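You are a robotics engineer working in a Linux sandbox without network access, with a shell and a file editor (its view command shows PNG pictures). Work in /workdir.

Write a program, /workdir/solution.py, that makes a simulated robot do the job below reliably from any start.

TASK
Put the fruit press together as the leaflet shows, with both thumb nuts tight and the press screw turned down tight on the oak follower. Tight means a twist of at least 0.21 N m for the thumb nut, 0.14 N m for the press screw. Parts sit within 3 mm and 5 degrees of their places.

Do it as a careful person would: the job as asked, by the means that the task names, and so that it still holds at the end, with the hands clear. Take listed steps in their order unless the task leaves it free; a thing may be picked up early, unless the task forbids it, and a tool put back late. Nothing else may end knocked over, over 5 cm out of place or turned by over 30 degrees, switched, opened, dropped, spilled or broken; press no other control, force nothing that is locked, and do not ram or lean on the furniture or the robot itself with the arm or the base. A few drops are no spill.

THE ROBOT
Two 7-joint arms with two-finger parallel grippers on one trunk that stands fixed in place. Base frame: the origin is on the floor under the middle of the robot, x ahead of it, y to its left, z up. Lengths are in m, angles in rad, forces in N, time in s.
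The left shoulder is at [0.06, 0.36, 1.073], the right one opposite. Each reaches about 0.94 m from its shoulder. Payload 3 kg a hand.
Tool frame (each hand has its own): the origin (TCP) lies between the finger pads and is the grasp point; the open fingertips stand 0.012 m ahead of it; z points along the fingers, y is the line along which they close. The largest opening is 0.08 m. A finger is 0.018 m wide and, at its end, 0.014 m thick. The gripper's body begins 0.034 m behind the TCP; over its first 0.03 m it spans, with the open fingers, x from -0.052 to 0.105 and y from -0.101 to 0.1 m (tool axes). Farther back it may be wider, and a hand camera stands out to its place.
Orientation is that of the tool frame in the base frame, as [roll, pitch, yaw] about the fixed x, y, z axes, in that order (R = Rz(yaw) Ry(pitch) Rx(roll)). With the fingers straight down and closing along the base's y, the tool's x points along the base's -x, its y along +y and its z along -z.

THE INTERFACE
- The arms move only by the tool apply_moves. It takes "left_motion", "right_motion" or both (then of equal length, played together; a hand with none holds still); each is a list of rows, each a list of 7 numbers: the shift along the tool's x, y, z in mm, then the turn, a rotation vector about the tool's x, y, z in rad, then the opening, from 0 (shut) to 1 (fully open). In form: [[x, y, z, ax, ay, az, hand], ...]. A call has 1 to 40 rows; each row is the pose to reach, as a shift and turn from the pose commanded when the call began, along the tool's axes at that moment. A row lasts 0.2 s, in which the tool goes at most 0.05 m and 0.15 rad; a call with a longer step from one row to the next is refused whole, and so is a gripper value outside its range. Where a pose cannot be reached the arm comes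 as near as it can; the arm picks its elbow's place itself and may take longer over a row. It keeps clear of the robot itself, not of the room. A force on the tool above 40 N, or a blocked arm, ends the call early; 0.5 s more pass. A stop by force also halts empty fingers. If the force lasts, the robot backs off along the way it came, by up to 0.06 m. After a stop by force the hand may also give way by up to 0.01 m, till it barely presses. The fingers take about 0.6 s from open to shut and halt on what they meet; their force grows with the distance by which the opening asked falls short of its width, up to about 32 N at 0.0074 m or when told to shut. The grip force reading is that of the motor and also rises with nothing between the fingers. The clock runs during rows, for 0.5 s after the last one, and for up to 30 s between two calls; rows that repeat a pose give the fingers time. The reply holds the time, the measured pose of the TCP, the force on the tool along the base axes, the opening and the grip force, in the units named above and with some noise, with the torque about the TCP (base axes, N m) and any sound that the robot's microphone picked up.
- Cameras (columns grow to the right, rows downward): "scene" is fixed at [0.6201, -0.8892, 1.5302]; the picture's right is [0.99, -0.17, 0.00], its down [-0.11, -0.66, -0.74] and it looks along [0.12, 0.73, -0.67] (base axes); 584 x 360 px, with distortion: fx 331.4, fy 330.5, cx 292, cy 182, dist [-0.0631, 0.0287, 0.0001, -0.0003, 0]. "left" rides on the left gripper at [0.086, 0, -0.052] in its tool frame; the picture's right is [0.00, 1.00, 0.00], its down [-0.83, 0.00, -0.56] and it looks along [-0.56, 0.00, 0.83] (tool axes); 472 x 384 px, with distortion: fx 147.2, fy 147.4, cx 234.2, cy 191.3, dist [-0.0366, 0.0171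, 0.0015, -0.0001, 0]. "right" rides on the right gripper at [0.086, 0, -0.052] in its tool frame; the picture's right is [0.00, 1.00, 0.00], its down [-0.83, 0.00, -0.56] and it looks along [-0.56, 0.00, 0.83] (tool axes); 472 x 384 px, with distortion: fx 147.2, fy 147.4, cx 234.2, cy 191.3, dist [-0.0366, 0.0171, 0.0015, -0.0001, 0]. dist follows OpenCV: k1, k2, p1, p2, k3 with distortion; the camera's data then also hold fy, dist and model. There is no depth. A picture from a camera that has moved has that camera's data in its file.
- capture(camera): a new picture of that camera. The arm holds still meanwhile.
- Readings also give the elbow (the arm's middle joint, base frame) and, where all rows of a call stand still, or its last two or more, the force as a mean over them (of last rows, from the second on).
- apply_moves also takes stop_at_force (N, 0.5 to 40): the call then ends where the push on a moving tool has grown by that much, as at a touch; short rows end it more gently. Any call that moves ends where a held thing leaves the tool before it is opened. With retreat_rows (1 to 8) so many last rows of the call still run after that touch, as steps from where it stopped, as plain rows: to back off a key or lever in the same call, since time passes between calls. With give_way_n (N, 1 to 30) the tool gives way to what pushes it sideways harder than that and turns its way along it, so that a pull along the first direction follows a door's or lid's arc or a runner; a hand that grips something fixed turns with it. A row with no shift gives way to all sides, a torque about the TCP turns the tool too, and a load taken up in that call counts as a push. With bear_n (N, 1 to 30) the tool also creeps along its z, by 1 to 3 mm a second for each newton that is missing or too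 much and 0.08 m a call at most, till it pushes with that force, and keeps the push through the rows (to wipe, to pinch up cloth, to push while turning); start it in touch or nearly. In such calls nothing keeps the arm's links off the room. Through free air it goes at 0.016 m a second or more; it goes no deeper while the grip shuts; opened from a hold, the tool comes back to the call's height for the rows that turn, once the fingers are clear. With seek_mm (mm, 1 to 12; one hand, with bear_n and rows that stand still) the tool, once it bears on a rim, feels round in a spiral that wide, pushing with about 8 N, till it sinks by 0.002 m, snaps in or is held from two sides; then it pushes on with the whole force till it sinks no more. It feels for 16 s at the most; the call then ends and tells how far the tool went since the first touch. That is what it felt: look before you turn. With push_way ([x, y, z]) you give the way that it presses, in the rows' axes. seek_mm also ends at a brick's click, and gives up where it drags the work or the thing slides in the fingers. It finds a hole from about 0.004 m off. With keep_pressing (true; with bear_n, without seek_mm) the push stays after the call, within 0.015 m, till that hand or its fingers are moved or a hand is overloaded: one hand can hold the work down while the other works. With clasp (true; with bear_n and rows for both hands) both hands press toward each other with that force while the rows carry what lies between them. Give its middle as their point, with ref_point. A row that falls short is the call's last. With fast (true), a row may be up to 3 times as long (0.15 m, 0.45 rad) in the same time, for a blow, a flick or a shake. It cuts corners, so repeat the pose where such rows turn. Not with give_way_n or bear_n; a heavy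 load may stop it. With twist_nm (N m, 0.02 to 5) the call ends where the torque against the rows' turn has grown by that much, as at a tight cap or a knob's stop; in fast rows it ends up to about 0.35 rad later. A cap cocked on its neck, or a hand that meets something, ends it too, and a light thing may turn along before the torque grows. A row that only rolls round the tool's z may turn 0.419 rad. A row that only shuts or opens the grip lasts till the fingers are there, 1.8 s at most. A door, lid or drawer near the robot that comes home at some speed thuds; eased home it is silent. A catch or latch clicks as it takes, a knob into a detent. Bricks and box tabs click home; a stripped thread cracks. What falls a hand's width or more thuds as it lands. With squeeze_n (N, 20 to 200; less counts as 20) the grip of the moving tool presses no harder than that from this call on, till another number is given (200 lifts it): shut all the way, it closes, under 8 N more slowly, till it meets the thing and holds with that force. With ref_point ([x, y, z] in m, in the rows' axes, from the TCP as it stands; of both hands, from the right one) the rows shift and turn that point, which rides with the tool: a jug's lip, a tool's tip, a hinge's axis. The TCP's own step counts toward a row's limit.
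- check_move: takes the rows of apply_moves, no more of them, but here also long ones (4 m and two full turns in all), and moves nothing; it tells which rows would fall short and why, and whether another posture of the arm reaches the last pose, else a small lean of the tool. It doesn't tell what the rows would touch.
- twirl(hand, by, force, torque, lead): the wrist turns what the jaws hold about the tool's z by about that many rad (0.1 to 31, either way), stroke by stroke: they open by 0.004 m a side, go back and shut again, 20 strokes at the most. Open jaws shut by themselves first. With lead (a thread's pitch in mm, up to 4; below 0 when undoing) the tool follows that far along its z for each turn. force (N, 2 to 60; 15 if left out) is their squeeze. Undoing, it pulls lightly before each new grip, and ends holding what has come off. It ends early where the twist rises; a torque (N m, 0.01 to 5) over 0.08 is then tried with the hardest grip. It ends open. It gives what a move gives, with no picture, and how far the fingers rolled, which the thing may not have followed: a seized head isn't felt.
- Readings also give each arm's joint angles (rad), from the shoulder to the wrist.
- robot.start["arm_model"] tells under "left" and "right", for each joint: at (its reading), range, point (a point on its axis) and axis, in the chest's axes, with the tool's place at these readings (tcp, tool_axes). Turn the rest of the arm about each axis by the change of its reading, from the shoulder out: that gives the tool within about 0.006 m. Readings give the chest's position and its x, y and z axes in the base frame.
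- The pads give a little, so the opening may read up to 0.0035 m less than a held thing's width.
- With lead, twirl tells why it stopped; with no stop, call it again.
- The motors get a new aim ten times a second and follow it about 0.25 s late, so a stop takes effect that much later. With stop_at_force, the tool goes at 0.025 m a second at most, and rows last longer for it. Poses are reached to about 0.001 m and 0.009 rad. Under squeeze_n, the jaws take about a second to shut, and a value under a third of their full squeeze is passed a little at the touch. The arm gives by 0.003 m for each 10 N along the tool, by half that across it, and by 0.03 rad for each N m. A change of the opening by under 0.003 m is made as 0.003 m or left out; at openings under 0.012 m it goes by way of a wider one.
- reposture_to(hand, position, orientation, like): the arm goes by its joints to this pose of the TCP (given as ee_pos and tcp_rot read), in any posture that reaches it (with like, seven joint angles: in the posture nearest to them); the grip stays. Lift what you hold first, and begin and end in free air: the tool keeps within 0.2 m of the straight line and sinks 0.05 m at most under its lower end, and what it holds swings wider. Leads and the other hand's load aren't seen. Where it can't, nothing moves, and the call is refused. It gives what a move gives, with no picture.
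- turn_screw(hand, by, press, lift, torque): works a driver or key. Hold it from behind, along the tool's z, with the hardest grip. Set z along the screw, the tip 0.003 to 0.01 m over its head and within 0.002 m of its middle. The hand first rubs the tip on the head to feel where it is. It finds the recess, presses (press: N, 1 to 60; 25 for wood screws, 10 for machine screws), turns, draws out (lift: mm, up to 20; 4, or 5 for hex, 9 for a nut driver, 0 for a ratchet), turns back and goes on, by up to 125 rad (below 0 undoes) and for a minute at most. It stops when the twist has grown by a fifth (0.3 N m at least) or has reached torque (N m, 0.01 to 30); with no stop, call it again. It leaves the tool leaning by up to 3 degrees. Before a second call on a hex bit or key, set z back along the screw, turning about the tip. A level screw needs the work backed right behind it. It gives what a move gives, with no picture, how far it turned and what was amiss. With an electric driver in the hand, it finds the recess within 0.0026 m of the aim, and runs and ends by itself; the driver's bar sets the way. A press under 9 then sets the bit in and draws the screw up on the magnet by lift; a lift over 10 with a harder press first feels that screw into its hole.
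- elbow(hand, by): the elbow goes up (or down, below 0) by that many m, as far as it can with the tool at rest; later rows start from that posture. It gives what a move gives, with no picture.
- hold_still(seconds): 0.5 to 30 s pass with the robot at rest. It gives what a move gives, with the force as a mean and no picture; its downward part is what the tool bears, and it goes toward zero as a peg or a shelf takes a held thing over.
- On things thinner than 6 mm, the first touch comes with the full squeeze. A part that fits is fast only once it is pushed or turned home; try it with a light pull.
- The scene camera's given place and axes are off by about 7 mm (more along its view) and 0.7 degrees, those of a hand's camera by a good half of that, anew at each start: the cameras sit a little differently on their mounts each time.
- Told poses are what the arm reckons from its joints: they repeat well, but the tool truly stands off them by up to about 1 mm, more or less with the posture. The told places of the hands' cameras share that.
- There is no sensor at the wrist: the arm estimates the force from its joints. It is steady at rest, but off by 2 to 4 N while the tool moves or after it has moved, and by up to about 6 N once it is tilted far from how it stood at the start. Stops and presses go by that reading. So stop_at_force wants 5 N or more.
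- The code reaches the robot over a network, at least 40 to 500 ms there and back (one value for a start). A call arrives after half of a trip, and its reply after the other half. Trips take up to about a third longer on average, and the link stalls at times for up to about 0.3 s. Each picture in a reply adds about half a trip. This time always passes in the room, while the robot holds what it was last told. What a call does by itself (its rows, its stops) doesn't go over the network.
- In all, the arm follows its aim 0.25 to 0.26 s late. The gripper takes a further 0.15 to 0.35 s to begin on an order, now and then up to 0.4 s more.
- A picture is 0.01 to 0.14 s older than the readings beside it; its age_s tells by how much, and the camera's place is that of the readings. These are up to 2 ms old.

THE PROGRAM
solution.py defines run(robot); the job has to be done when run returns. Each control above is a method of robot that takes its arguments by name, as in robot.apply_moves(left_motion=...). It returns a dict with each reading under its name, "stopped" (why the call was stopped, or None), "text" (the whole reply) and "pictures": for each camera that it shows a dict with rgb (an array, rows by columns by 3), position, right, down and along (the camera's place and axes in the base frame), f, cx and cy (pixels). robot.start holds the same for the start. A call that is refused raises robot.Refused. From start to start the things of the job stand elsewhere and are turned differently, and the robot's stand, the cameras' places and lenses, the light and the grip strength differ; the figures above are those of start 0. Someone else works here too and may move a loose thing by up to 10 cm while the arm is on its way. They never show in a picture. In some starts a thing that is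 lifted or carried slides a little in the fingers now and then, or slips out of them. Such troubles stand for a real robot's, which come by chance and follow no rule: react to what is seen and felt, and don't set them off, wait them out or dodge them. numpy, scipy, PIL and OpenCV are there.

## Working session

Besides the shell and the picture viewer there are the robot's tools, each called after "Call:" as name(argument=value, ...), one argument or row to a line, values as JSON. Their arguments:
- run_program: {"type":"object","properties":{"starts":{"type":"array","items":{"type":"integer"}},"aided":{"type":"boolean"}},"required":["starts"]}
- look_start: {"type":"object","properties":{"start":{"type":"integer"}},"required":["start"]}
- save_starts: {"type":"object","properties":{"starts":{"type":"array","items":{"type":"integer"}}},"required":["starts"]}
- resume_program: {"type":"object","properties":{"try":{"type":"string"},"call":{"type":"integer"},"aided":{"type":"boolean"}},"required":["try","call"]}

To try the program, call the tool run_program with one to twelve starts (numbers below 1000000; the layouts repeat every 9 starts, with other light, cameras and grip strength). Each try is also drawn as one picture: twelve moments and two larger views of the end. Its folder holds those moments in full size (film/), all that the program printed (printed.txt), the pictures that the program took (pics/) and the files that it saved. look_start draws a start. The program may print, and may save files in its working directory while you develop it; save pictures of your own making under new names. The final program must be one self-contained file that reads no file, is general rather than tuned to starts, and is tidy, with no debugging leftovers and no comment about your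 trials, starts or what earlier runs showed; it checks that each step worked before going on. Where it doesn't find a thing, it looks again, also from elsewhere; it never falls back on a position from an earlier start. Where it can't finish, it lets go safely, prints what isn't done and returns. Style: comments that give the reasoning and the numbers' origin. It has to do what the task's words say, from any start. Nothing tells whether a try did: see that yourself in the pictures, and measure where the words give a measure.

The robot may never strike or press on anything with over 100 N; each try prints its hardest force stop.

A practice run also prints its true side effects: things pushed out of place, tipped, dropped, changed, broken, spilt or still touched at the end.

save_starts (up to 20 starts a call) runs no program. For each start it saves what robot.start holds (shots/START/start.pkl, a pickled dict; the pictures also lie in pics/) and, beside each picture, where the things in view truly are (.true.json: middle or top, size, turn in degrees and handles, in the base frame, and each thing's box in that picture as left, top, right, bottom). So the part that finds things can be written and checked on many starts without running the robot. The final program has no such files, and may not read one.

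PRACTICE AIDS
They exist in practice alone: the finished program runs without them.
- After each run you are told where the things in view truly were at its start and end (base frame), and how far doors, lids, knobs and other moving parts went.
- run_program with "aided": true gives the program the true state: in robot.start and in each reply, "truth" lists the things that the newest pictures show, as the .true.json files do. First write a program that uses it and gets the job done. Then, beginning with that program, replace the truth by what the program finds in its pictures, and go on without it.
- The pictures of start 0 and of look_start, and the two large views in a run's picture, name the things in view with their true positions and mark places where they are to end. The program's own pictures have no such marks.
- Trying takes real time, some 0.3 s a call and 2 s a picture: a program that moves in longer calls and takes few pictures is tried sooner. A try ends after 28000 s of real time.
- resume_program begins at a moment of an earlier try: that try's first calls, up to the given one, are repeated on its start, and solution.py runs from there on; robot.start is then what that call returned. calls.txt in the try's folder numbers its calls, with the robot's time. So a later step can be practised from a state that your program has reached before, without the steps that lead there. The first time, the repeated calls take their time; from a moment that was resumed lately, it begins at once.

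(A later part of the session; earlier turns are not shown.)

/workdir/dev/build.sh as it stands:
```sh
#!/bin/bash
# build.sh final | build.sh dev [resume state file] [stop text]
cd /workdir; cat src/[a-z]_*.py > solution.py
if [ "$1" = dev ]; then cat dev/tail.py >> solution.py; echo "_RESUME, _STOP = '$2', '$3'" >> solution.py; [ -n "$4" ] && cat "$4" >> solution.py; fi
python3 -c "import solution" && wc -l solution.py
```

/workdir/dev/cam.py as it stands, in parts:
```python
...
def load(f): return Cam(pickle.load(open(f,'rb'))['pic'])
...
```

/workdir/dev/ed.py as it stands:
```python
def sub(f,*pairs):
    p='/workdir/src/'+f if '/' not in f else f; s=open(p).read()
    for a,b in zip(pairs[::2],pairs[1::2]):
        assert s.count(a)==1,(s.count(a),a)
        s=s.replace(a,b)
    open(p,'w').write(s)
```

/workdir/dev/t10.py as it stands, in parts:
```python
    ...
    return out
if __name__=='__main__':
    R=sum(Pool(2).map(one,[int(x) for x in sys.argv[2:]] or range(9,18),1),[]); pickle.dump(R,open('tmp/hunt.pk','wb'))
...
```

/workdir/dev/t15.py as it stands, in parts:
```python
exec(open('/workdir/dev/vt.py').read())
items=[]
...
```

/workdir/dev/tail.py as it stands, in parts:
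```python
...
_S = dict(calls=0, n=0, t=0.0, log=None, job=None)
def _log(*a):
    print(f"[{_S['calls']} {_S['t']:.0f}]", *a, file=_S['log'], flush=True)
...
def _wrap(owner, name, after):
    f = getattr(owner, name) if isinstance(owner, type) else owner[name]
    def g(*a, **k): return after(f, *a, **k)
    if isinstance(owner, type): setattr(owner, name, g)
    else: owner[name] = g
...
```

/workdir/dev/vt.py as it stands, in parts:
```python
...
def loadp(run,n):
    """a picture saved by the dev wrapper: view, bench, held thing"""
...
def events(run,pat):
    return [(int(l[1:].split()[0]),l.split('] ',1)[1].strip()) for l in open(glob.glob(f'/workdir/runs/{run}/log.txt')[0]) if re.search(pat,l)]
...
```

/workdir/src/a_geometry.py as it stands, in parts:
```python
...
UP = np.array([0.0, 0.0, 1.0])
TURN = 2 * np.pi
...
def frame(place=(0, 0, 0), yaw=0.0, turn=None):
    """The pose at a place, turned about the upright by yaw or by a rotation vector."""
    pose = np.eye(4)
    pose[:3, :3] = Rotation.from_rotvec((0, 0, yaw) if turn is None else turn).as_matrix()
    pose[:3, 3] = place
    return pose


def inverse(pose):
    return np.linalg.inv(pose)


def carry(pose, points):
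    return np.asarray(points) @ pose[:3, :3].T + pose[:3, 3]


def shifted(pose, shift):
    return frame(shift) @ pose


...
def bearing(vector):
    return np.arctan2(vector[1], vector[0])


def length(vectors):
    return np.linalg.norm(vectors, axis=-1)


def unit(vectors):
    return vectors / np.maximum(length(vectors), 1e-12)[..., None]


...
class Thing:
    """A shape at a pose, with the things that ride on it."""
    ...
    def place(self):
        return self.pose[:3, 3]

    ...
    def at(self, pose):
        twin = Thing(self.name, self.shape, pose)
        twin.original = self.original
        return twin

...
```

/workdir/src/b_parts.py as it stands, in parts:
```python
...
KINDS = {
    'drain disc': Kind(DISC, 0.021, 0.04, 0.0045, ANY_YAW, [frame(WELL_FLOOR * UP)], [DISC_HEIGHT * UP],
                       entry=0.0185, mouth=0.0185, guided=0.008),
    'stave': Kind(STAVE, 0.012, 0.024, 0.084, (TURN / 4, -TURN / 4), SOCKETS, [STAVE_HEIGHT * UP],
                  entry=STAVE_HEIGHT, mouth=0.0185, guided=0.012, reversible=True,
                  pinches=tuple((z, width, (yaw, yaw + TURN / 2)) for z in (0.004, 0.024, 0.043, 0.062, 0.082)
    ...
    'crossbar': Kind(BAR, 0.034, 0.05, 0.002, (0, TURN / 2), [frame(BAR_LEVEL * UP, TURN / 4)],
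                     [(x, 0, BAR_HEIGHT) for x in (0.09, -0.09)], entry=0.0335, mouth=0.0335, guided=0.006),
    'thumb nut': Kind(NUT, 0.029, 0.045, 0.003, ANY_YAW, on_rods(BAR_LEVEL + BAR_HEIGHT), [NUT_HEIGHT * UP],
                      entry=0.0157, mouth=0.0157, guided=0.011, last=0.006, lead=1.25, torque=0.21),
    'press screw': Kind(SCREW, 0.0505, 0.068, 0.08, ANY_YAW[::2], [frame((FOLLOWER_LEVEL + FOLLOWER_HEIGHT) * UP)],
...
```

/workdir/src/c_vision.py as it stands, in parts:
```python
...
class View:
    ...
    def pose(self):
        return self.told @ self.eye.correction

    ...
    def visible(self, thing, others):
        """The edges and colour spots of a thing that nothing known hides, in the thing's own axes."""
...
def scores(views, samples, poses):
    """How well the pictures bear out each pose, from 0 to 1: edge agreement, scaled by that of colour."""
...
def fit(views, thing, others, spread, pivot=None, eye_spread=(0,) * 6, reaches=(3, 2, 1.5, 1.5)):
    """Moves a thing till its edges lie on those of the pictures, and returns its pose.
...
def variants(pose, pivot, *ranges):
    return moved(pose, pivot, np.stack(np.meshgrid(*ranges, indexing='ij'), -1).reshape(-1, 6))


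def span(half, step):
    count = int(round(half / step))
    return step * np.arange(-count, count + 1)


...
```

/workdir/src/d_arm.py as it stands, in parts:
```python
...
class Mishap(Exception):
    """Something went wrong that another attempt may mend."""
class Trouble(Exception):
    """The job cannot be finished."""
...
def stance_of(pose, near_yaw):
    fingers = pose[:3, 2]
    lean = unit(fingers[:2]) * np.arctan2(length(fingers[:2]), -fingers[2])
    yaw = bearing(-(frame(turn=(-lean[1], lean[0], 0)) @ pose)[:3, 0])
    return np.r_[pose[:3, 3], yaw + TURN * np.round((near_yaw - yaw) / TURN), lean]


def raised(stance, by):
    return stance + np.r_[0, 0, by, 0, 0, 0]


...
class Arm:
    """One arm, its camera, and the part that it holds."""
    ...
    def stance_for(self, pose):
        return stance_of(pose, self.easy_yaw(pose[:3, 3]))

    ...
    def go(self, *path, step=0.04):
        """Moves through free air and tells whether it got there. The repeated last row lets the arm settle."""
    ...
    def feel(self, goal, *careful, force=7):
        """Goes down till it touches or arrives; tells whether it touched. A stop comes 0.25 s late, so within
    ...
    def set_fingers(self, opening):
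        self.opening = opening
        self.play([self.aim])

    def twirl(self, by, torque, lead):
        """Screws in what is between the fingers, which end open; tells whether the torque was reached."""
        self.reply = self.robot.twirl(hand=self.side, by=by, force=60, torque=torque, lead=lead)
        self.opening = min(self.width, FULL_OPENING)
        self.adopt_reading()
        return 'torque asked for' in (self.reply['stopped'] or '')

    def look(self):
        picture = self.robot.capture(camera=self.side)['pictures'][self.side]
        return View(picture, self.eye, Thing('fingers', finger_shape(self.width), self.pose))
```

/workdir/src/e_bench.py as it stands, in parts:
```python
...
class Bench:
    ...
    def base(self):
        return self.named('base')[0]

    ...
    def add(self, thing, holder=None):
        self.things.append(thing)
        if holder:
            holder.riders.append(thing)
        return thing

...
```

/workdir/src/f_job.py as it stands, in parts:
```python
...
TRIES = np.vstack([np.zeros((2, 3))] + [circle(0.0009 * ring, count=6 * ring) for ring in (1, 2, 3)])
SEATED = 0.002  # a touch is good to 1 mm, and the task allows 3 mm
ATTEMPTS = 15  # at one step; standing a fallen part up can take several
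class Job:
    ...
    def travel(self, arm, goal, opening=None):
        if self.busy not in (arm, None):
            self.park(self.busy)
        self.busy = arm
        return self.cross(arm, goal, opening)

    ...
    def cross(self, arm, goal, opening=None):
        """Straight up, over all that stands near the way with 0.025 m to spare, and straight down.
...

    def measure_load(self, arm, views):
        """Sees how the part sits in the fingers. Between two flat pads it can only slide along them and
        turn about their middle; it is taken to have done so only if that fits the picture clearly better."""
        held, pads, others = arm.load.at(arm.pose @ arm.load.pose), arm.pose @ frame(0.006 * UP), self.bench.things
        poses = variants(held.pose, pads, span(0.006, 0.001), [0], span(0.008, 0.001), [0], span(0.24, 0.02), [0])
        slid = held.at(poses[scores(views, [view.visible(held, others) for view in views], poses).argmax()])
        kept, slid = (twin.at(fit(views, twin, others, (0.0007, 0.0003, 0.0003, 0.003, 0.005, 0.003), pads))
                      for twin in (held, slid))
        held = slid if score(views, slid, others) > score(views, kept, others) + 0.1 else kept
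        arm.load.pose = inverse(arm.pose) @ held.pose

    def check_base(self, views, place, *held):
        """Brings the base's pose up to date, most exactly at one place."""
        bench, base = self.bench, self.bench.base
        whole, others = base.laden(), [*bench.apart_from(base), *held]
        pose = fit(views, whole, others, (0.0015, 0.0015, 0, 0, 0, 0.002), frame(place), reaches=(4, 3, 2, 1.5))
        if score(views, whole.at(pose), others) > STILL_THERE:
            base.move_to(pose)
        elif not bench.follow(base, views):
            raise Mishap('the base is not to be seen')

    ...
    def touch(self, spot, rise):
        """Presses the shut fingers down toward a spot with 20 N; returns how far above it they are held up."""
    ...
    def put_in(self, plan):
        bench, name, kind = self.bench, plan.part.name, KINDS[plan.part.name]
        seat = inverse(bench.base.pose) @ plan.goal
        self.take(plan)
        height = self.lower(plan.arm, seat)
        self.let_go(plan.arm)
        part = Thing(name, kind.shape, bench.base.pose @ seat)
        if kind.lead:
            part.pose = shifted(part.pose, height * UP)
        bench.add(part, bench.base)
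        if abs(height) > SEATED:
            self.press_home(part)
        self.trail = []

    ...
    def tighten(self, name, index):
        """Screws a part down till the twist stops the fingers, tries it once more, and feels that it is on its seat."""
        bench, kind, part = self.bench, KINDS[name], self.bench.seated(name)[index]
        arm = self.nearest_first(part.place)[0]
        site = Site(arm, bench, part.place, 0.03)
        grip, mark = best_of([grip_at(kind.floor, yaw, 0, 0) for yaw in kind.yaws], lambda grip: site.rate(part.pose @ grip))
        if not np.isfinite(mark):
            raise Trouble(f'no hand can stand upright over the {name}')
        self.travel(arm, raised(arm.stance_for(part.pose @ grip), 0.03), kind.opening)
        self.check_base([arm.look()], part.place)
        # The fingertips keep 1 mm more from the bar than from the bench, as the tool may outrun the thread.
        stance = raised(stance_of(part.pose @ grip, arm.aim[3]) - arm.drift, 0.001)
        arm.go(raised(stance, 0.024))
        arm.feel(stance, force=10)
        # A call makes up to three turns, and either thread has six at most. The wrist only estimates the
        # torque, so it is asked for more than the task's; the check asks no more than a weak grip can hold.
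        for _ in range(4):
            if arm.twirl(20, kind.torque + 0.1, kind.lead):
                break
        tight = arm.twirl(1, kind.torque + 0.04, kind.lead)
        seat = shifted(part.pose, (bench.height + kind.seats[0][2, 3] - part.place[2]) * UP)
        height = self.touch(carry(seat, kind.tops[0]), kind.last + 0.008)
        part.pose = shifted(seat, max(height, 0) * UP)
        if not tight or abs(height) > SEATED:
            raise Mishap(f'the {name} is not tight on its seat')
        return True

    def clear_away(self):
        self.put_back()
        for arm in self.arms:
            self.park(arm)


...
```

```bash
cd /workdir; awk '/tighten thumb nut 1/{p=1} p' runs/024_start27/log.txt | cut -c1-190 | head -48; grep -h twirl runs/024_start2[4568]/log.txt | cut -c1-190 | sed 's/the twist at the wrist rose to the//'
```

```text
[302 687] ===== tighten thumb nut 1 of 2
[303 690]    apply r 15  [0.5008, -0.5007, 1.0489] [2.2, 0.6, 0.1] 0.0445 0.0  
[304 694]    apply l 15  [0.6347, 0.0922, 0.9809] [-1.7, -2.1, 2.3] 0.0451 0.1  
[305 694] look l drift [ 0.7 -0.9 -0.9  2.8  0.3  5.2]
[305 694] base [ 1.5 -0.5  0. ] [ 0.  0. -1.] 0.49
[306 696]    apply l 2  [0.6358, 0.0932, 0.9775] [-1.5, -0.9, 0.2] 0.0451 0.1  
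[307 697]    apply l 5 F [0.6359, 0.0933, 0.953] [0.0, -0.6, 0.4] 0.0451 0.1  
[308 765]    twirl l 0  [0.6358, 0.093, 0.9485] [-0.4, -1.1, -0.1] 0.0446 0.0  {'fingers rolled': 18.675, 'strokes': 7}
[308 765] adopt [    0.8    -1.     -5.3 -2970.     -8.8    16.5]
[309 831]    twirl l 0  [0.635, 0.0937, 0.944] [-0.5, -0.1, -0.3] 0.0446 0.0  {'fingers rolled': 15.708, 'strokes': 6}
[309 831] adopt [-0.8  0.7 -4.5 -5.1 14.  -1.4]
[310 868]    twirl l 0  [0.6165, 0.1138, 0.9382] [-4.6, 1.8, 2.9] 0.0 29.3 the force on the tool passed its limit at 40 N (the readings {'fingers rolled': 3.63, 'strokes': 3}
[310 868] adopt [  -18.5    20.1    -5.8 -2648.6   -36.5    34.3]
[311 870]    twirl l 0  [0.6161, 0.1131, 0.9393] [-0.7, 0.3, 0.7] 0.0 29.0 the jaws are shut, and hold nothing {'fingers rolled': 0.0, 'strokes': 0}
[311 870] adopt [-0.4 -0.7  1.1 -2.   2.5 -1.8]
[312 872]    twirl l 0  [0.6161, 0.1131, 0.9393] [-0.8, 0.4, 0.6] 0.0 29.3 the jaws are shut, and hold nothing {'fingers rolled': 0.0, 'strokes': 0}
[312 872] adopt [0. 0. 0. 0. 0. 0.]
[313 875]    apply l 10  [0.6358, 0.093, 0.9704] [-0.3, -1.6, -0.9] 0.0 29.2  
[314 879]    apply l 18 F [0.6358, 0.0931, 0.9589] [-2.2, -0.8, 1.0] 0.0 29.0 stopped in row 16 (left hand): the force on the tool changed 
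[314 879] touch [0.6357 0.0931 0.9455] 1.4
[314 879] !!!!! Mishap the thumb nut is not tight on its seat
[314 879] ===== tighten thumb nut 1 of 2
[315 880]    apply l 3  [0.636, 0.0925, 0.9837] [0.3, -2.1, 0.0] 0.0 29.3  
[316 882]    apply l 3  [0.6357, 0.0929, 0.9755] [-0.5, -0.3, -0.1] 0.0445 0.0  
[317 882] look l drift [-0.  -0.2 -0.4  1.2 -3.5 -0.9]
[317 882] base [ 3.8 -0.5 -0. ] [0. 0. 1.] 0.29
[318 883]    apply l 2  [0.6395, 0.0938, 0.9713] [-1.6, -1.4, -0.7] 0.0445 0.1  
[319 885]    apply l 5 F [0.6395, 0.0938, 0.9466] [-2.0, -0.9, 0.0] 0.0445 0.1  
[320 898]    twirl l 0  [0.6434, 0.0956, 0.9472] [-1.2, -0.9, 0.4] 0.045 0.0 the twist at the wrist rose to the torque asked for {'fingers rolled': 0.017, 'strokes': 2}
[320 898] adopt [ 4.   1.9 -0.1 -1.  -2.4  1.4]
[321 911]    twirl l 0  [0.6436, 0.0952, 0.9473] [1.3, 0.2, -0.8] 0.045 0.0 the twist at the wrist rose to the torque asked for {'fingers rolled': 0.0, 'strokes': 2}
[321 911] adopt [ 0.2 -0.4  0.1  3.  -0.   0. ]
[322 912]    apply l 3  [0.6431, 0.095, 0.9835] [-0.7, -1.5, 0.5] 0.045 0.1  
[323 914]    apply l 3  [0.639, 0.0936, 0.9717] [0.2, -1.4, 0.8] 0.0 32.8  
[324 918]    apply l 18 F [0.6391, 0.0935, 0.9588] [0.0, -0.6, 1.1] 0.0 32.7 stopped in row 17 (left hand): the force on the tool changed 
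[324 918] touch [0.6393 0.0935 0.9455] 1.3
[324 918] ===== tighten thumb nut 2 of 2
[325 922]    apply l 16  [0.498, 0.4996, 1.0492] [-2.0, -0.7, 0.4] 0.0 32.4  
[325 922] adopt [-2.  -0.4 -0.3  1.6  2.   0.4]
[326 925]    apply r 14  [0.7015, -0.1476, 0.9827] [1.8, -0.5, 2.7] 0.0445 0.0  
[327 925] look r drift [-1.   0.8  0.1  5.8 -3.4 -2.7]
[327 925] base [-1.4  1.2  0. ] [ 0.  0. -5.] 0.39
[328 927]    apply r 2  [0.6999, -0.1481, 0.9774] [1.4, -0.5, 1.4] 0.0445 0.0  
[329 928]    apply r 5 F [0.7001, -0.1481, 0.9536] [1.3, -0.9, 2.5] 0.0445 0.0  
[330 997]    twirl r 0  [0.6982, -0.1489, 0.9499] [1.3, 0.3, 0.5] 0.0445 0.0  {'fingers rolled': 18.326, 'strokes': 7}
[330 997] adopt [   -3.     -0.4    -3.7 -2618.4    -2.7     0.3]
[331 1064]    twirl r 0  [0.6982, -0.1488, 0.9471] [1.6, 1.8, 2.4] 0.0445 0.1  {'fingers rolled': 15.708, 'strokes': 6}
[331 1064] adopt [  0.    0.1  -2.8 -10.   -1.1   3. ]
[384 932]    twirl l 0  [0.6947, 0.0595, 0.9468] [4.3, 0.7, 0.9] 0.0445 0.0  {'fingers rolled': 18.675, 'strokes': 7}
[385 1000]    twirl l 0  [0.6944, 0.0597, 0.9409] [3.9, 1.1, 0.8] 0.0445 0.1  {'fingers rolled': 15.708, 'strokes': 6}
[386 1036]    twirl l 0  [0.6941, 0.0597, 0.941] [3.5, 0.4, 2.0] 0.0445 0.0  torque asked for {'fingers rolled': 3.334, 'strokes': 4}
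[387 1049]    twirl l 0  [0.6942, 0.0596, 0.9411] [3.0, 0.3, 1.8] 0.0445 0.1  torque asked for {'fingers rolled': 0.017, 'strokes': 2}
[396 1139]    twirl r 0  [0.6807, -0.192, 0.9523] [0.5, -0.8, 0.5] 0.0451 0.0  {'fingers rolled': 18.151, 'strokes': 7}
[397 1207]    twirl r 0  [0.6808, -0.1913, 0.9497] [-0.4, -0.6, 0.5] 0.0451 0.1  {'fingers rolled': 15.882, 'strokes': 6}
[398 1246]    twirl r 0  [0.6808, -0.1921, 0.9486] [-0.6, -0.6, 1.1] 0.0455 0.0  torque asked for {'fingers rolled': 3.648, 'strokes': 4}
[399 1259]    twirl r 0  [0.6809, -0.192, 0.9486] [0.5, -1.3, -0.2] 0.0445 0.0  torque asked for {'fingers rolled': 0.017, 'strokes': 2}
[420 1375]    twirl r 0  [0.6876, -0.0671, 1.0048] [-0.6, -0.2, 0.8] 0.0659 0.0  {'fingers rolled': 17.977, 'strokes': 7}
[421 1425]    twirl r 0  [0.6876, -0.0673, 1.0007] [0.3, -0.6, 0.6] 0.0667 0.0  torque asked for {'fingers rolled': 6.789, 'strokes': 5}
[422 1437]    twirl r 0  [0.6875, -0.067, 1.0007] [0.9, -0.3, 0.9] 0.0657 0.0  torque asked for {'fingers rolled': 0.0, 'strokes': 2}
[482 1080]    twirl l 0  [0.6845, 0.1072, 0.9514] [0.1, -1.0, -0.4] 0.0454 0.1  {'fingers rolled': 18.675, 'strokes': 7}
[483 1148]    twirl l 0  [0.6846, 0.1073, 0.9489] [0.8, 0.1, 0.1] 0.0454 0.1  {'fingers rolled': 15.708, 'strokes': 6}
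[484 1186]    twirl l 0  [0.6844, 0.1071, 0.948] [0.8, -0.2, 0.1] 0.0458 0.0  torque asked for {'fingers rolled': 3.648, 'strokes': 4}
[485 1198]    twirl l 0  [0.6844, 0.1071, 0.9479] [0.3, -0.6, -0.4] 0.0447 0.0  torque asked for {'fingers rolled': 0.0, 'strokes': 2}
[494 1287]    twirl r 0  [0.6657, -0.1425, 0.9504] [-1.5, -0.8, 1.1] 0.0451 0.1  {'fingers rolled': 18.85, 'strokes': 7}
[495 1354]    twirl r 0  [0.6651, -0.1421, 0.9479] [-0.5, -0.6, 2.1] 0.0458 0.1  {'fingers rolled': 15.359, 'strokes': 6}
[496 1405]    twirl r 0  [0.665, -0.1422, 0.9468] [-1.3, -0.3, 0.5] 0.0447 0.0  torque asked for {'fingers rolled': 7.854, 'strokes': 5}
[497 1418]    twirl r 0  [0.665, -0.1424, 0.9467] [0.1, -1.4, 0.4] 0.0447 0.1  torque asked for {'fingers rolled': 0.0, 'strokes': 2}
[518 1530]    twirl r 0  [0.6752, -0.0172, 1.0033] [-3.2, -0.4, 1.6] 0.0661 0.1  {'fingers rolled': 18.5, 'strokes': 7}
[519 1579]    twirl r 0  [0.675, -0.0177, 0.9998] [-1.4, -0.4, 0.8] 0.0653 0.1  torque asked for {'fingers rolled': 6.353, 'strokes': 5}
[520 1592]    twirl r 0  [0.6749, -0.0176, 1.0] [-1.6, -0.2, 0.9] 0.0664 0.0  torque asked for {'fingers rolled': 0.017, 'strokes': 2}
[325 775]    twirl l 0  [0.6473, 0.227, 0.9495] [0.3, -1.4, -1.8] 0.0451 0.1  {'fingers rolled': 18.675, 'strokes': 7}
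[326 843]    twirl l 0  [0.6469, 0.2276, 0.9464] [0.3, -0.7, -0.6] 0.0451 0.0  {'fingers rolled': 15.708, 'strokes': 6}
[327 881]    twirl l 0  [0.6474, 0.2271, 0.9454] [0.1, -1.5, 0.0] 0.0457 0.0  torque asked for {'fingers rolled': 3.648, 'strokes': 4}
[328 894]    twirl l 0  [0.6473, 0.2271, 0.9452] [0.4, -2.2, 0.6] 0.0447 0.1  torque asked for {'fingers rolled': 0.017, 'strokes': 2}
[337 980]    twirl r 0  [0.7121, -0.0143, 0.9497] [-0.2, 0.0, 0.8] 0.0445 0.0  {'fingers rolled': 18.326, 'strokes': 7}
[338 1046]    twirl r 0  [0.712, -0.0146, 0.9466] [-0.7, 0.2, 1.4] 0.0445 0.1  {'fingers rolled': 15.708, 'strokes': 6}
[339 1083]    twirl r 0  [0.7117, -0.0139, 0.9463] [-0.3, -0.8, 1.1] 0.0445 0.0  torque asked for {'fingers rolled': 3.63, 'strokes': 4}
[340 1096]    twirl r 0  [0.7116, -0.0136, 0.9464] [0.3, -0.1, 0.7] 0.0447 0.1  torque asked for {'fingers rolled': 0.0, 'strokes': 2}
[359 1201]    twirl l 0  [0.6787, 0.1059, 1.0038] [0.1, -0.8, 0.2] 0.0658 0.0  {'fingers rolled': 18.5, 'strokes': 7}
[360 1249]    twirl l 0  [0.6789, 0.105, 0.9992] [0.7, 0.2, 0.9] 0.0655 0.2  torque asked for {'fingers rolled': 6.353, 'strokes': 5}
[361 1262]    twirl l 0  [0.6788, 0.1053, 0.9992] [0.6, -1.9, 0.5] 0.0646 0.0  torque asked for {'fingers rolled': 0.017, 'strokes': 2}
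[346 897]    twirl l 0  [0.6508, 0.2361, 0.95] [-0.4, 1.4, 0.1] 0.0452 0.1  {'fingers rolled': 18.85, 'strokes': 7}
[347 964]    twirl l 0  [0.6503, 0.2364, 0.9474] [0.5, 0.3, -1.2] 0.0452 0.0  {'fingers rolled': 15.708, 'strokes': 6}
[348 1002]    twirl l 0  [0.6506, 0.236, 0.9467] [0.2, 0.2, 0.0] 0.0456 0.0  torque asked for {'fingers rolled': 3.211, 'strokes': 4}
[349 1014]    twirl l 0  [0.6506, 0.2358, 0.9467] [0.7, 1.5, -1.9] 0.0445 0.1  torque asked for {'fingers rolled': 0.017, 'strokes': 2}
[358 1103]    twirl r 0  [0.6754, -0.0123, 0.9505] [-0.7, 0.7, -0.1] 0.0448 0.0  {'fingers rolled': 18.5, 'strokes': 7}
[359 1170]    twirl r 0  [0.6754, -0.0127, 0.9477] [0.0, -0.4, -1.4] 0.0448 0.1  {'fingers rolled': 15.708, 'strokes': 6}
[360 1206]    twirl r 0  [0.6755, -0.0121, 0.9466] [-0.2, -0.2, -0.7] 0.0445 0.0  torque asked for {'fingers rolled': 3.648, 'strokes': 4}
[361 1219]    twirl r 0  [0.6753, -0.0119, 0.9464] [-0.4, -0.7, -0.5] 0.0445 0.1  torque asked for {'fingers rolled': 0.0, 'strokes': 2}
[380 1328]    twirl l 0  [0.6632, 0.1123, 1.0038] [0.2, -1.6, -1.9] 0.0665 0.1  {'fingers rolled': 19.024, 'strokes': 7}
[381 1367]    twirl l 0  [0.6633, 0.1124, 1.0005] [3.5, 0.9, -1.2] 0.0669 0.0  torque asked for {'fingers rolled': 5.445, 'strokes': 4}
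[382 1380]    twirl l 0  [0.6633, 0.1124, 1.0006] [1.1, 0.7, 0.2] 0.0657 0.1  torque asked for {'fingers rolled': 0.0, 'strokes': 2}
```

```bash
cd /workdir; export OMP_NUM_THREADS=1; cat > dev/t16.py <<'E'
exec(open('/workdir/dev/vt.py').read())
from multiprocessing import Pool
cv2.setNumThreads(1)
def one(d):
    run=os.path.basename(d); out=[]; last=-9
    for n,l in events(run,'inhand'):
        v,b,held=loadp(run,n); views=[v]; others=b.things; pads=v.hand.pose@frame(0.006*UP)
        if n-last<7: continue
        last=n
        down=-unit(UP-pads[:3,1]*pads[2,1]); side=np.cross(pads[:3,1],down)
        D=np.arange(-0.001,0.0141,0.0005); S=span(0.003,0.0005)
        poses=np.array([shifted(held.pose,down*d+side*s) for d in D for s in S])
        m=scores(views,[v.visible(held,others)],poses).reshape(len(D),len(S))
        m=m-0.02*(S*1000)**2
        i,j=np.unravel_index(m.argmax(),m.shape); m0=m[1:4].max()
        out.append((run,n,held.name,D[i]*1000,S[j]*1000,m.max(),m0))
    return out
if __name__=='__main__':
    R=sum(Pool(2).map(one,sorted(sum((glob.glob(f'runs/{r}_*') for r in sys.argv[1:]),[]))),[])
    for name in KINDS:
        r=np.array([x[3:] for x in R if x[2]==name]); print(name,len(r),'median',np.median(r,0).round(2),'iqr',np.subtract(*np.percentile(r,[84,16],0)).round(2)/2)
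        for x in R:
            if x[2]==name and (x[3]>1.6 and x[5]-x[6]>0.02): print('    ',x[0][-2:],x[1],np.round(x[3:],2))
E
time python3 dev/t16.py 023 024
```

```text
drain disc 16 median [0.   0.   0.66 0.66] iqr [0.5   0.25  0.06  0.055]
stave 175 median [ 0.   -0.5   0.52  0.51] iqr [1.    0.5   0.06  0.065]
     18 131 [ 3.   -1.    0.52  0.45]
     19 163 [ 2.5  -0.5   0.52  0.42]
     19 205 [3.   0.   0.48 0.39]
     20 120 [ 2.   -1.    0.62  0.52]
     20 134 [ 2.5  -1.5   0.57  0.49]
     21 106 [ 3.   -1.    0.58  0.47]
     22 130 [ 3.5  -0.5   0.49  0.37]
     24 98 [ 2.   -0.5   0.48  0.39]
     25 116 [ 3.5  -0.5   0.6   0.34]
     25 133 [ 3.   -1.    0.48  0.34]
     25 279 [ 2.5  -1.    0.47  0.34]
     28 162 [ 2.   -1.    0.6   0.49]
     31 125 [ 3.   -1.    0.46  0.34]
     31 203 [ 3.5  -1.5   0.53  0.44]
     31 323 [7.5  0.   0.57 0.34]
     31 349 [ 3.   -1.    0.54  0.4 ]
     31 549 [7.   0.5  0.59 0.45]
     32 102 [ 2.   -1.    0.63  0.55]
     32 119 [ 4.5  -1.    0.56  0.5 ]
hoop 15 median [-0.5   1.    0.45  0.41] iqr [0.5   0.75  0.065 0.075]
     21 220 [2.   0.   0.51 0.49]
     25 391 [2.   1.   0.53 0.41]
follower 15 median [0.5  0.   0.59 0.57] iqr [0.63 0.5  0.03 0.03]
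     19 275 [2.5  1.   0.53 0.5 ]
     30 283 [3.   0.   0.65 0.53]
sleeve 30 median [ 1.5  -0.5   0.54  0.52] iqr [0.75  0.34  0.055 0.075]
     20 261 [ 2.   -0.5   0.5   0.43]
     21 261 [ 2.   -0.5   0.49  0.43]
     24 251 [ 2.   -0.5   0.4   0.37]
     25 431 [ 2.   -0.5   0.52  0.47]
     26 259 [ 2.   -0.5   0.59  0.51]
     28 275 [ 2.5  -1.    0.53  0.48]
     32 284 [ 2.   -0.5   0.49  0.43]
crossbar 16 median [0.   0.   0.61 0.58] iqr [1.15 0.25 0.04 0.07]
     25 442 [ 5.5  -0.5   0.65  0.24]
     26 270 [2.5  0.   0.58 0.47]
     28 287 [10.5   0.    0.64  0.23]
     28 312 [ 2.   -0.5   0.65  0.56]
thumb nut 31 median [ 0.   -0.5   0.51  0.51] iqr [0.5   0.25  0.085 0.085]
     19 360 [2.   0.   0.33 0.28]
press screw 14 median [0.   0.   0.43 0.43] iqr [0.25 0.25 0.05 0.05]
real	0m11.963s
user	0m21.716s
sys	0m0.654s
```

```bash
cd /workdir; for a in 18/131 19/163 19/205 20/120 20/134 21/106 22/130; do s=${a%/*}; n=${a#*/}; grep -B8 -A14 "^\[$n .*inhand" runs/023_start$s/log.txt | grep -E 'lower|inhand|felt' | cut -c1-110 | sed 's/^.*\] //; s/  */ /g' | tr '\n' '|'; echo; grep -A14 "^\[$n .*inhand" runs/023_start$s/log.txt | grep -E 'felt|inhand' | sed 's/  */ /g'| tr '\n' '|'; echo; done
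```

```text
[ 0.672 -0.094 0.869 0.118 0.447 0.053]|0.51|[-3. -1. -2.]|0.51|[ 3. 5. -3.]|
[131 325] inhand stave [ 0.1 -0.2 0. ] [-1. 0. -0.] base [0.3 0.3 0. ] [0. 0. 1.] 0.51|[133 332] felt stave False [ 0.1 -0.3 24.6] [-3. -1. -2.]|[134 332] inhand stave [-0. -0. 0.] [ 0. -0. 0.] base [-0.3 0.1 0. ] [ 0. 0. -2.] 0.51|[136 338] felt stave False [-0.7 0.1 0.2] [ 3. 5. -3.]|
[ 0.656 0.044 0.869 -0.056 0.449 -0.025]|0.5|[-3. -2. -7.]|0.48|[-1. 6. 3.]|
[163 363] inhand stave [ 0.2 -0.2 -0. ] [-1. -1. 0.] base [-0.1 -0.7 0. ] [0. 0. 0.] 0.5|[165 370] felt stave False [ 0.3 -0.7 24.4] [-3. -2. -7.]|[166 370] inhand stave [-0. -0. 0.] [0. 0. 0.] base [-0.5 0.1 0. ] [ 0. 0. -1.] 0.48|[168 376] felt stave True [-0.8 0.2 0.9] [-1. 6. 3.]|
[0.615 0.155 0.866 0.799 0. 0. ]|0.49|[ 1. -2. -4.]|0.44|[-5. 5. -4.]|
[205 453] inhand stave [-0.2 -0.7 -0.1] [-1. 1. -0.] base [ 0.2 -0.2 0. ] [ 0. 0. -1.] 0.49|[207 460] felt stave False [ 0.4 -0.5 24.5] [ 1. -2. -4.]|[208 460] inhand stave [-0. 0. 0.] [0. 0. 0.] base [-0.1 -0. 0. ] [0. 0. 0.] 0.44|[210 466] felt stave True [-0.3 -0.4 3.4] [-5. 5. -4.]|
[ 0.65 -0.053 0.869 -0.422 0.411 -0.184]|0.55|[-2. -0. 2.]|0.51|[-2. 1. -6.]|
[120 306] inhand stave [-0.1 -0.8 0.4] [-2. 0. -0.] base [-0.5 -0.1 0. ] [ 0. 0. -0.] 0.55|[122 314] felt stave False [-0.4 -0.1 25. ] [-2. -0. 2.]|[123 314] inhand stave [ 0. -0. -0.] [-0. 0. -0.] base [-0.4 -0.2 0. ] [ 0. 0. -2.] 0.51|[125 320] felt stave False [-0. -0.3 -0.1] [-2. 1. -6.]|
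[ 0.685 0.072 0.869 -0.138 0.446 -0.062]|0.53|[-2. -2. 4.]|0.51|[1. 5. 4.]|
[134 341] inhand stave [-0.4 -0.1 0.2] [0. 1. 0.] base [0.8 0.2 0. ] [ 0. 0. -0.] 0.53|[136 348] felt stave False [ 0.2 -0.2 25.4] [-2. -2. 4.]|[137 348] inhand stave [0. 0. 0.] [ 0. -0. 0.] base [-0.3 -0.4 0. ] [ 0. 0. -0.] 0.51|[139 354] felt stave True [-0.1 -0.2 0.5] [1. 5. 4.]|
[ 0.653 -0.172 0.869 -0.19 0.442 -0.085]|0.61|[ 5. -6. -3.]|0.53|[1. 7. 6.]|
[106 278] inhand stave [ 0.2 -0.1 0.1] [ 0. -1. -0.] base [-1. 0.3 0. ] [0. 0. 1.] 0.61|[108 285] felt stave False [ 1.4 0.4 24.2] [ 5. -6. -3.]|[109 285] inhand stave [ 0. 0. -0.] [-0. -0. 0.] base [ 0. -0.1 0. ] [ 0. 0. -0.] 0.53|[111 291] felt stave False [-0.9 0.1 0.8] [1. 7. 6.]|
[ 0.679 -0.059 0.869 0.077 0.449 0.035]|0.52|[-3. -2. 6.]|0.52|[ 3. 4. -5.]|
[130 335] inhand stave [ 0.1 0.6 -0.3] [ 2. -1. 0.] base [-0.4 -0.7 0. ] [0. 0. 2.] 0.52|[132 343] felt stave False [ 0.1 -0.3 24.9] [-3. -2. 6.]|[133 343] inhand stave [ 0. -0. 0.] [ 0. 0. -0.] base [0.1 0.1 0. ] [0. 0. 0.] 0.52|[135 349] felt stave True [-0.5 0.4 0.9] [ 3. 4. -5.]|
```

```bash
cd /workdir; export OMP_NUM_THREADS=1; cat > tmp/e.py <<'E'
import sys; sys.path.insert(0,'dev')
from ed import sub
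s=open('src/f_job.py').read()
a=s.index('    def measure_load'); b=s.index('    def check_base')
sub('f_job.py', s[a:b], '''    def measure_load(self, arm, views):
        """Sees how the part sits in the fingers: about 1 mm to either side, and lower if it has slid."""
        held, pads, others = arm.load.at(arm.pose @ arm.load.pose), arm.pose @ frame(0.006 * UP), self.bench.things
        poses = variants(held.pose, frame(yaw=bearing(pads[:3, 1])),
                         [0], span(0.003, 0.0005), np.arange(0, -0.014, -0.0005), [0], [0], [0])
        shifts = poses[:, :3, 3] - held.place
        marks = scores(views, [view.visible(held, others) for view in views], poses) - (length(shifts[:, :2]) / 0.007) ** 2
        # The picture's own error reaches 2.5 mm, and a rounded edge may show anywhere on its rounding.
        if -shifts[marks.argmax(), 2] > 0.0026 + held.shape.bevel:
            held = held.at(poses[marks.argmax()])
        arm.load.pose = inverse(arm.pose) @ fit(views, held, others, (0.0007, 0.0003, 0.0003, 0.003, 0.005, 0.003), pads)

''')
s=open('src/f_job.py').read()
a=s.index('        self.travel(arm, raised(arm.stance_for(part.pose @ grip), 0.03), kind.opening)'); b=s.index('    def clear_away')
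sub('f_job.py', s[a:b], '''        rest = part.place[2] - bench.height - kind.seats[0][2, 3]  # of the way down to its seat
        self.travel(arm, raised(arm.stance_for(part.pose @ grip), 0.035), kind.opening)
        self.check_base([arm.look()], part.place)
        # The fingertips keep 2 mm more from the bar than from the bench, as the tool may outrun the thread.
        stance = raised(stance_of(part.pose @ grip, arm.aim[3]), 0.002)
        arm.go(raised(stance, 0.027) - arm.drift)
        arm.feel(stance - arm.drift, force=10)
        # Either thread has six turns at most. The wrist only estimates the torque, so it is asked for more
        # than the task's. The hand creeps by up to 0.5 mm a stroke, so it is set back after every four.
        for angle in range(11, 80, 11):
            if arm.twirl(11, kind.torque + 0.1, kind.lead):
                break
            arm.go(raised(np.r_[stance[:3], arm.aim[3], 0, 0], -min(rest, kind.lead / 1000 * angle / TURN)))
        # The check asks no more than a weak grip can hold.
        tight = arm.twirl(1, kind.torque + 0.04, kind.lead)
        height = self.touch(carry(part.pose, kind.tops[0]) - rest * UP, kind.last + 0.008)
        part.pose = shifted(part.pose, (max(height, 0) - rest) * UP)
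        if not tight or abs(height) > SEATED:
            raise Mishap(f'the {name} is not tight on its seat')
        return True

''',
'''        part = Thing(name, kind.shape, bench.base.pose @ seat)
        if kind.lead:
            part.pose = shifted(part.pose, height * UP)
        bench.add(part, bench.base)
''','''        pose = shifted(bench.base.pose @ seat, kind.last * UP if kind.lead else 0 * UP)
        part = bench.add(Thing(name, kind.shape, pose), bench.base)
''')
sub('b_parts.py','entry=0.0335, mouth=0.0335, guided=0.006','entry=0.0335, mouth=0.0335, guided=0.016',
 'guided=0.011, last=0.006','guided=0.012, last=0.006')
E
python3 tmp/e.py; grep -h ' touch ' runs/024*/log.txt runs/023*/log.txt | awk '{z=$(NF-1); if (z ~ /0.94/ || z ~ /1.00/) printf "%s:%s ", substr(z,1,4), $NF}'
```

```text
1.00:0.6 0.94:-0.5 0.94:-0.1 1.00:0.4 1.00:0.5 0.94:1.4 0.94:1.3 0.94:0.0 0.94:-0.3 0.94:0.1 1.00:0.4 0.94:0.2 0.94:0.6 1.00:0.8 0.94:0.8 0.94:0.1 1.00:0.5 0.94:0.0 0.94:-0.4 1.00:0.4 0.94:-1.0 0.94:-0.1 1.00:0.6 0.94:-0.3 0.94:-0.5 0.94:-0.4 1.00:0.3 0.94:-0.4 0.94:-0.7 0.94:-0.5 0.94:-0.6 0.94:-0.6 0.94:-0.7 0.94:0.1 1.00:0.6 0.94:0.2 0.94:0.0 1.00:0.5 0.94:0.0 0.94:-0.3 1.00:0.2 
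```

```bash
cd /workdir; cat dev/slips.py | head -20; python3 dev/slips.py 020;python3 dev/slips.py 021; python3 dev/slips.py 022; python3 dev/slips.py 023; python3 dev/slips.py 024; sed -n '/^\[372 .*take/,/^\[380 /p;/^\[495 .*take/,/^\[503 /p' runs/024_start31/log.txt | cut -c1-150
```

```text
import sys,glob,re,numpy as np
for f in sorted(sum((glob.glob(f'/workdir/runs/{a}*/log.txt') for a in sys.argv[1:]),[])):
    L=open(f).read().split('\n'); n=0; out=[]
    for i,l in enumerate(L):
        if '] take ' in l: n+=1; p0=np.array(re.findall(r'-?\d+\.\d*',l.split('[')[2])[:3],float); name=l.split('take ')[1].split(' [')[0]
        if 'slipped' in l and ('!!!!!' in l or 'skip' in l):
            a=[x for x in L[i-4:i] if 'apply' in x][-1]; p=np.array(eval(re.findall(r'\[[^\]]*\]',a)[1]))
            out.append(f"{l.split()[0][1:]} {name} up {1e3*(p-p0)[2]:.0f} aside {1e3*np.hypot(*(p-p0)[:2]):.0f} {re.findall(r'row .{2}',a)} {'thud' if 'thud' in a else ''}")
    print(f.split('/')[3],n,'lifts',*out,sep=' | ')
020_start0 | 14 | lifts
020_start1 | 24 | lifts
020_start2 | 20 | lifts
020_start3 | 14 | lifts
020_start4 | 0 | lifts
020_start5 | 22 | lifts | 74 stave left up 94 aside 1 ['row 4 ']  | 115 stave left up 94 aside 1 ['row 4 ']  | 177 stave right up 103 aside 1 ['row 4 ']  | 218 stave right up 223 aside 136 ['row 15'] thud
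020_start6 | 15 | lifts | 261 follower right up 171 aside 2 ['row 7 '] 
020_start7 | 24 | lifts
020_start8 | 14 | lifts
021_start2 | 4 | lifts
021_start3 | 4 | lifts
022_start10 | 19 | lifts
022_start11 | 20 | lifts
022_start12 | 19 | lifts | 94 stave left up 95 aside 1 ['row 4 ']  | 158 stave right up 119 aside 1 ['row 5 '] 
022_start13 | 20 | lifts
022_start14 | 20 | lifts | 154 stave right up 95 aside 0 ['row 4 '] 
022_start15 | 20 | lifts
022_start16 | 20 | lifts | 112 stave left up 96 aside 0 ['row 4 '] 
022_start17 | 20 | lifts | 212 hoop left up 118 aside 1 ['row 5 '] 
022_start9 | 20 | lifts
023_start18 | 26 | lifts
023_start19 | 25 | lifts | 44 drain disc left up 147 aside 1 ['row 6 ']  | 297 sleeve left up 93 aside 0 ['row 4 ']  | 350 thumb nut right up 111 aside 2 ['row 5 '] 
023_start20 | 28 | lifts | 291 thumb nut right up 163 aside 1 ['row 6 '] thud
023_start21 | 20 | lifts
023_start22 | 20 | lifts
023_start23 | 20 | lifts
024_start24 | 20 | lifts
024_start25 | 21 | lifts
024_start26 | 20 | lifts
024_start27 | 20 | lifts
024_start28 | 21 | lifts
024_start29 | 20 | lifts
024_start30 | 21 | lifts
024_start31 | 25 | lifts | 379 stave right up 239 aside 71 ['row 12'] thud | 502 stave right up 190 aside 6 ['row 7 '] thud
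024_start32 | 21 | lifts | 67 stave left up 95 aside 1 ['row 4 '] 
[372 862] take stave right [ 0.749 -0.148  0.785  1.678 -0.014  0.201] tilt 80 width 0.012
[373 870]    apply r 5  [0.7263, 0.053, 0.9835] [-1.5, 0.2, 0.7] 0.0241 0.1  
[374 873]    apply r 12  [0.749, -0.148, 0.841] [-0.6, 2.2, 1.7] 0.0241 0.0  
[375 873] look r drift [ 0.4 -0.1  0.  -4.8  0.5 -2.4]
[375 873] settle stave [-0.  -0.  -0.2] [-0. -1.  0.] 0.74
[375 873] search stave [ 0.7433 -0.094   0.7705] -3.03 up [-0.  -1.   0.2] score 0.74
[376 876]    apply r 2  [0.7487, -0.1475, 0.8214] [1.9, 1.0, -0.3] 0.0241 0.0  
[377 878]    apply r 8 F [0.7488, -0.1476, 0.7852] [-0.8, 1.8, -1.1] 0.0241 0.1  
[378 879]    apply r 1  [0.7488, -0.1477, 0.7854] [-0.8, 1.8, -0.8] 0.0119 27.3  
[378 879] setdown stave [ 0.7077 -0.465   0.7406] tilt 0 [ 0.703 -0.462  0.796  2.468  0.938 -0.748]
[379 882]    apply r 31  [0.7387, -0.2179, 1.0243] [0.1, 0.5, 0.3] 0.0 21.0 stopped in row 12 (right hand): the held thing left the tool {'heard': 'th
[379 882] adopt [  35.3  243.6  183.  -610.9 -739.7  740.6]
[379 882] !!!!! Mishap the stave slipped out of the fingers
[379 882] ===== put in stave 9 of 11
[380 888]    apply r 20  [0.6962, -0.4406, 0.9846] [0.9, 1.9, 0.0] 0.0795 0.0  
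[495 1256] take stave right [ 0.805 -0.282  0.758  1.713 -0.061  0.425] tilt 90 width 0.032
[496 1266]    apply r 2  [0.8214, -0.2695, 0.8957] [-0.3, 1.3, 0.3] 0.08 0.0  
[497 1270]    apply r 15  [0.805, -0.2827, 0.7894] [-0.4, 1.7, 0.8] 0.0441 0.1  
[498 1270] look r drift [-0.3 -0.5 -0.2 -2.8  2.2 -2.9]
[498 1270] settle stave [ 0.  -0.   0.9] [-5. -0. -0.] 0.69
[498 1270] search stave [ 0.7817 -0.2251  0.7466] 2.90 up [1. 0. 0.] score 0.41
[499 1272]    apply r 2  [0.8055, -0.2809, 0.7706] [1.0, 0.8, -0.1] 0.0441 0.0  
[500 1274]    apply r 3 F [0.8053, -0.2811, 0.7589] [1.9, 2.0, -0.3] 0.0441 0.1  
[501 1276]    apply r 1  [0.8053, -0.2812, 0.7591] [2.0, 2.0, -0.3] 0.0313 27.5  
[501 1276] setdown stave [ 0.7077 -0.465   0.8456] tilt 180 [ 0.712 -0.454  0.813  1.19  -0.425 -1.06 ]
[502 1278]    apply r 25  [0.8021, -0.2875, 0.9476] [1.0, 0.6, -0.3] 0.0 21.8 stopped in row 7 (right hand): the held thing left the tool; {'heard': '
[502 1278] adopt [  90.1  166.9   89.2  493.8  352.8 1426. ]
[502 1278] !!!!! Mishap the stave slipped out of the fingers
[502 1278] ===== put in stave 11 of 11
[503 1283]    apply r 20  [0.6981, -0.4431, 0.9793] [0.1, 0.9, 0.6] 0.0795 0.0  
```

```bash
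cd /workdir; export OMP_NUM_THREADS=1; cat > tmp/e.py <<'E'
import sys; sys.path.insert(0,'dev')
from ed import sub
sub('f_job.py','''        # The check asks no more than a weak grip can hold.
        tight = arm.twirl(1, kind.torque + 0.04, kind.lead)
''','''        # The check asks no more than a weak grip can hold. The fingers end a little wider than what they turned.
        tight = arm.twirl(1, kind.torque + 0.04, kind.lead) and arm.width > kind.width
''','SEATED = 0.002  # a touch is good to 1 mm, and the task allows 3 mm','SEATED = 0.0022  # a touch is good to about 1 mm, and the task allows 3 mm')
E
python3 tmp/e.py; cat > dev/x3.py <<'E'
# drops parts on purpose, to practise the recovery
_P={'stave':0.3,'drain disc':0.4,'hoop':0.5,'follower':0.6,'sleeve':0.6,'crossbar':0.5,'thumb nut':0.6,'press screw':0.7}
def _lower2(f,job,arm,seat):
    rng=_S['rng']; name=arm.load.name; kind=KINDS[name]; task=job.steps[0][0]
    if task in _S['done'] or rng.uniform()>_P[name]:
        _S['done'].add(task); return f(job,arm,seat)
    _S['done'].add(task)
    goal=arm.stance_for(shifted(job.bench.base.pose@seat,(kind.entry+0.018)*UP)@inverse(arm.load.pose))
    job.trail.append((job.bench.base.pose@seat)[:3,3])
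    real=arm.robot; st=dict(k=None)
    def play(stances,**o):
        k=rng.choice([1,1,2,2,3,3,4,5,rng.integers(len(stances))]); st['k']=st['k0']=k=min(k,len(stances)-1)
        stances=(stances+stances[-1:]*3)[:k+3]; st['at']=stances[k]
        return Arm.play(arm,stances,**o)
    class R:
        def apply_moves(s,**k):
            for row in k[arm.side+'_motion']:
                if st['k']<=0: row[6]=min(1,(kind.width+0.02)/0.08)
                st['k']-=1
            return real.apply_moves(**k)
    arm.robot=R(); arm.play=play
    try: job.travel(arm,goal)
    except Mishap as e: _log('mishap',e)
    arm.robot=real; del arm.play; arm.load=None; arm.set_fingers(min(0.08,kind.width+0.02))
    _log('DROPPED',name,st['k0'],st['at'][:3])
    raise Mishap('x')
_wrap(Job,'lower',_lower2)
def _work(s):
    s.steps=[x for x in s.steps if 'tighten' not in x[0]]
    while s.steps:
        task,step=s.steps[0]
        try:
            for _ in range(ATTEMPTS):
                try:
                    if step(): break
                except Mishap as m: pass
            else: raise Trouble('attempts')
        except Trouble as e:
            print('FAILED',task,e); _log('FAILED',task,e)
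            name=[n for n in KINDS if n in task][0]; s.trail=[]
            s.steps=s.steps[:1]+[x for x in s.steps[1:] if name not in x[0] and not (name in ('sleeve','crossbar') and 0)]
        s.steps.pop(0)
Job.work=_work
def _init2(f,s,robot):
    f(s,robot); _S['rng']=np.random.default_rng(int(robot.start['pictures']['scene']['rgb'].astype(int).sum()) if 'pictures' in robot.start and 'scene' in robot.start['pictures'] else 1); _S['done']=set()
_wrap(Job,'__init__',_init2)
E
dev/build.sh dev "" "" dev/x3.py
```

```text
2008 solution.py
```

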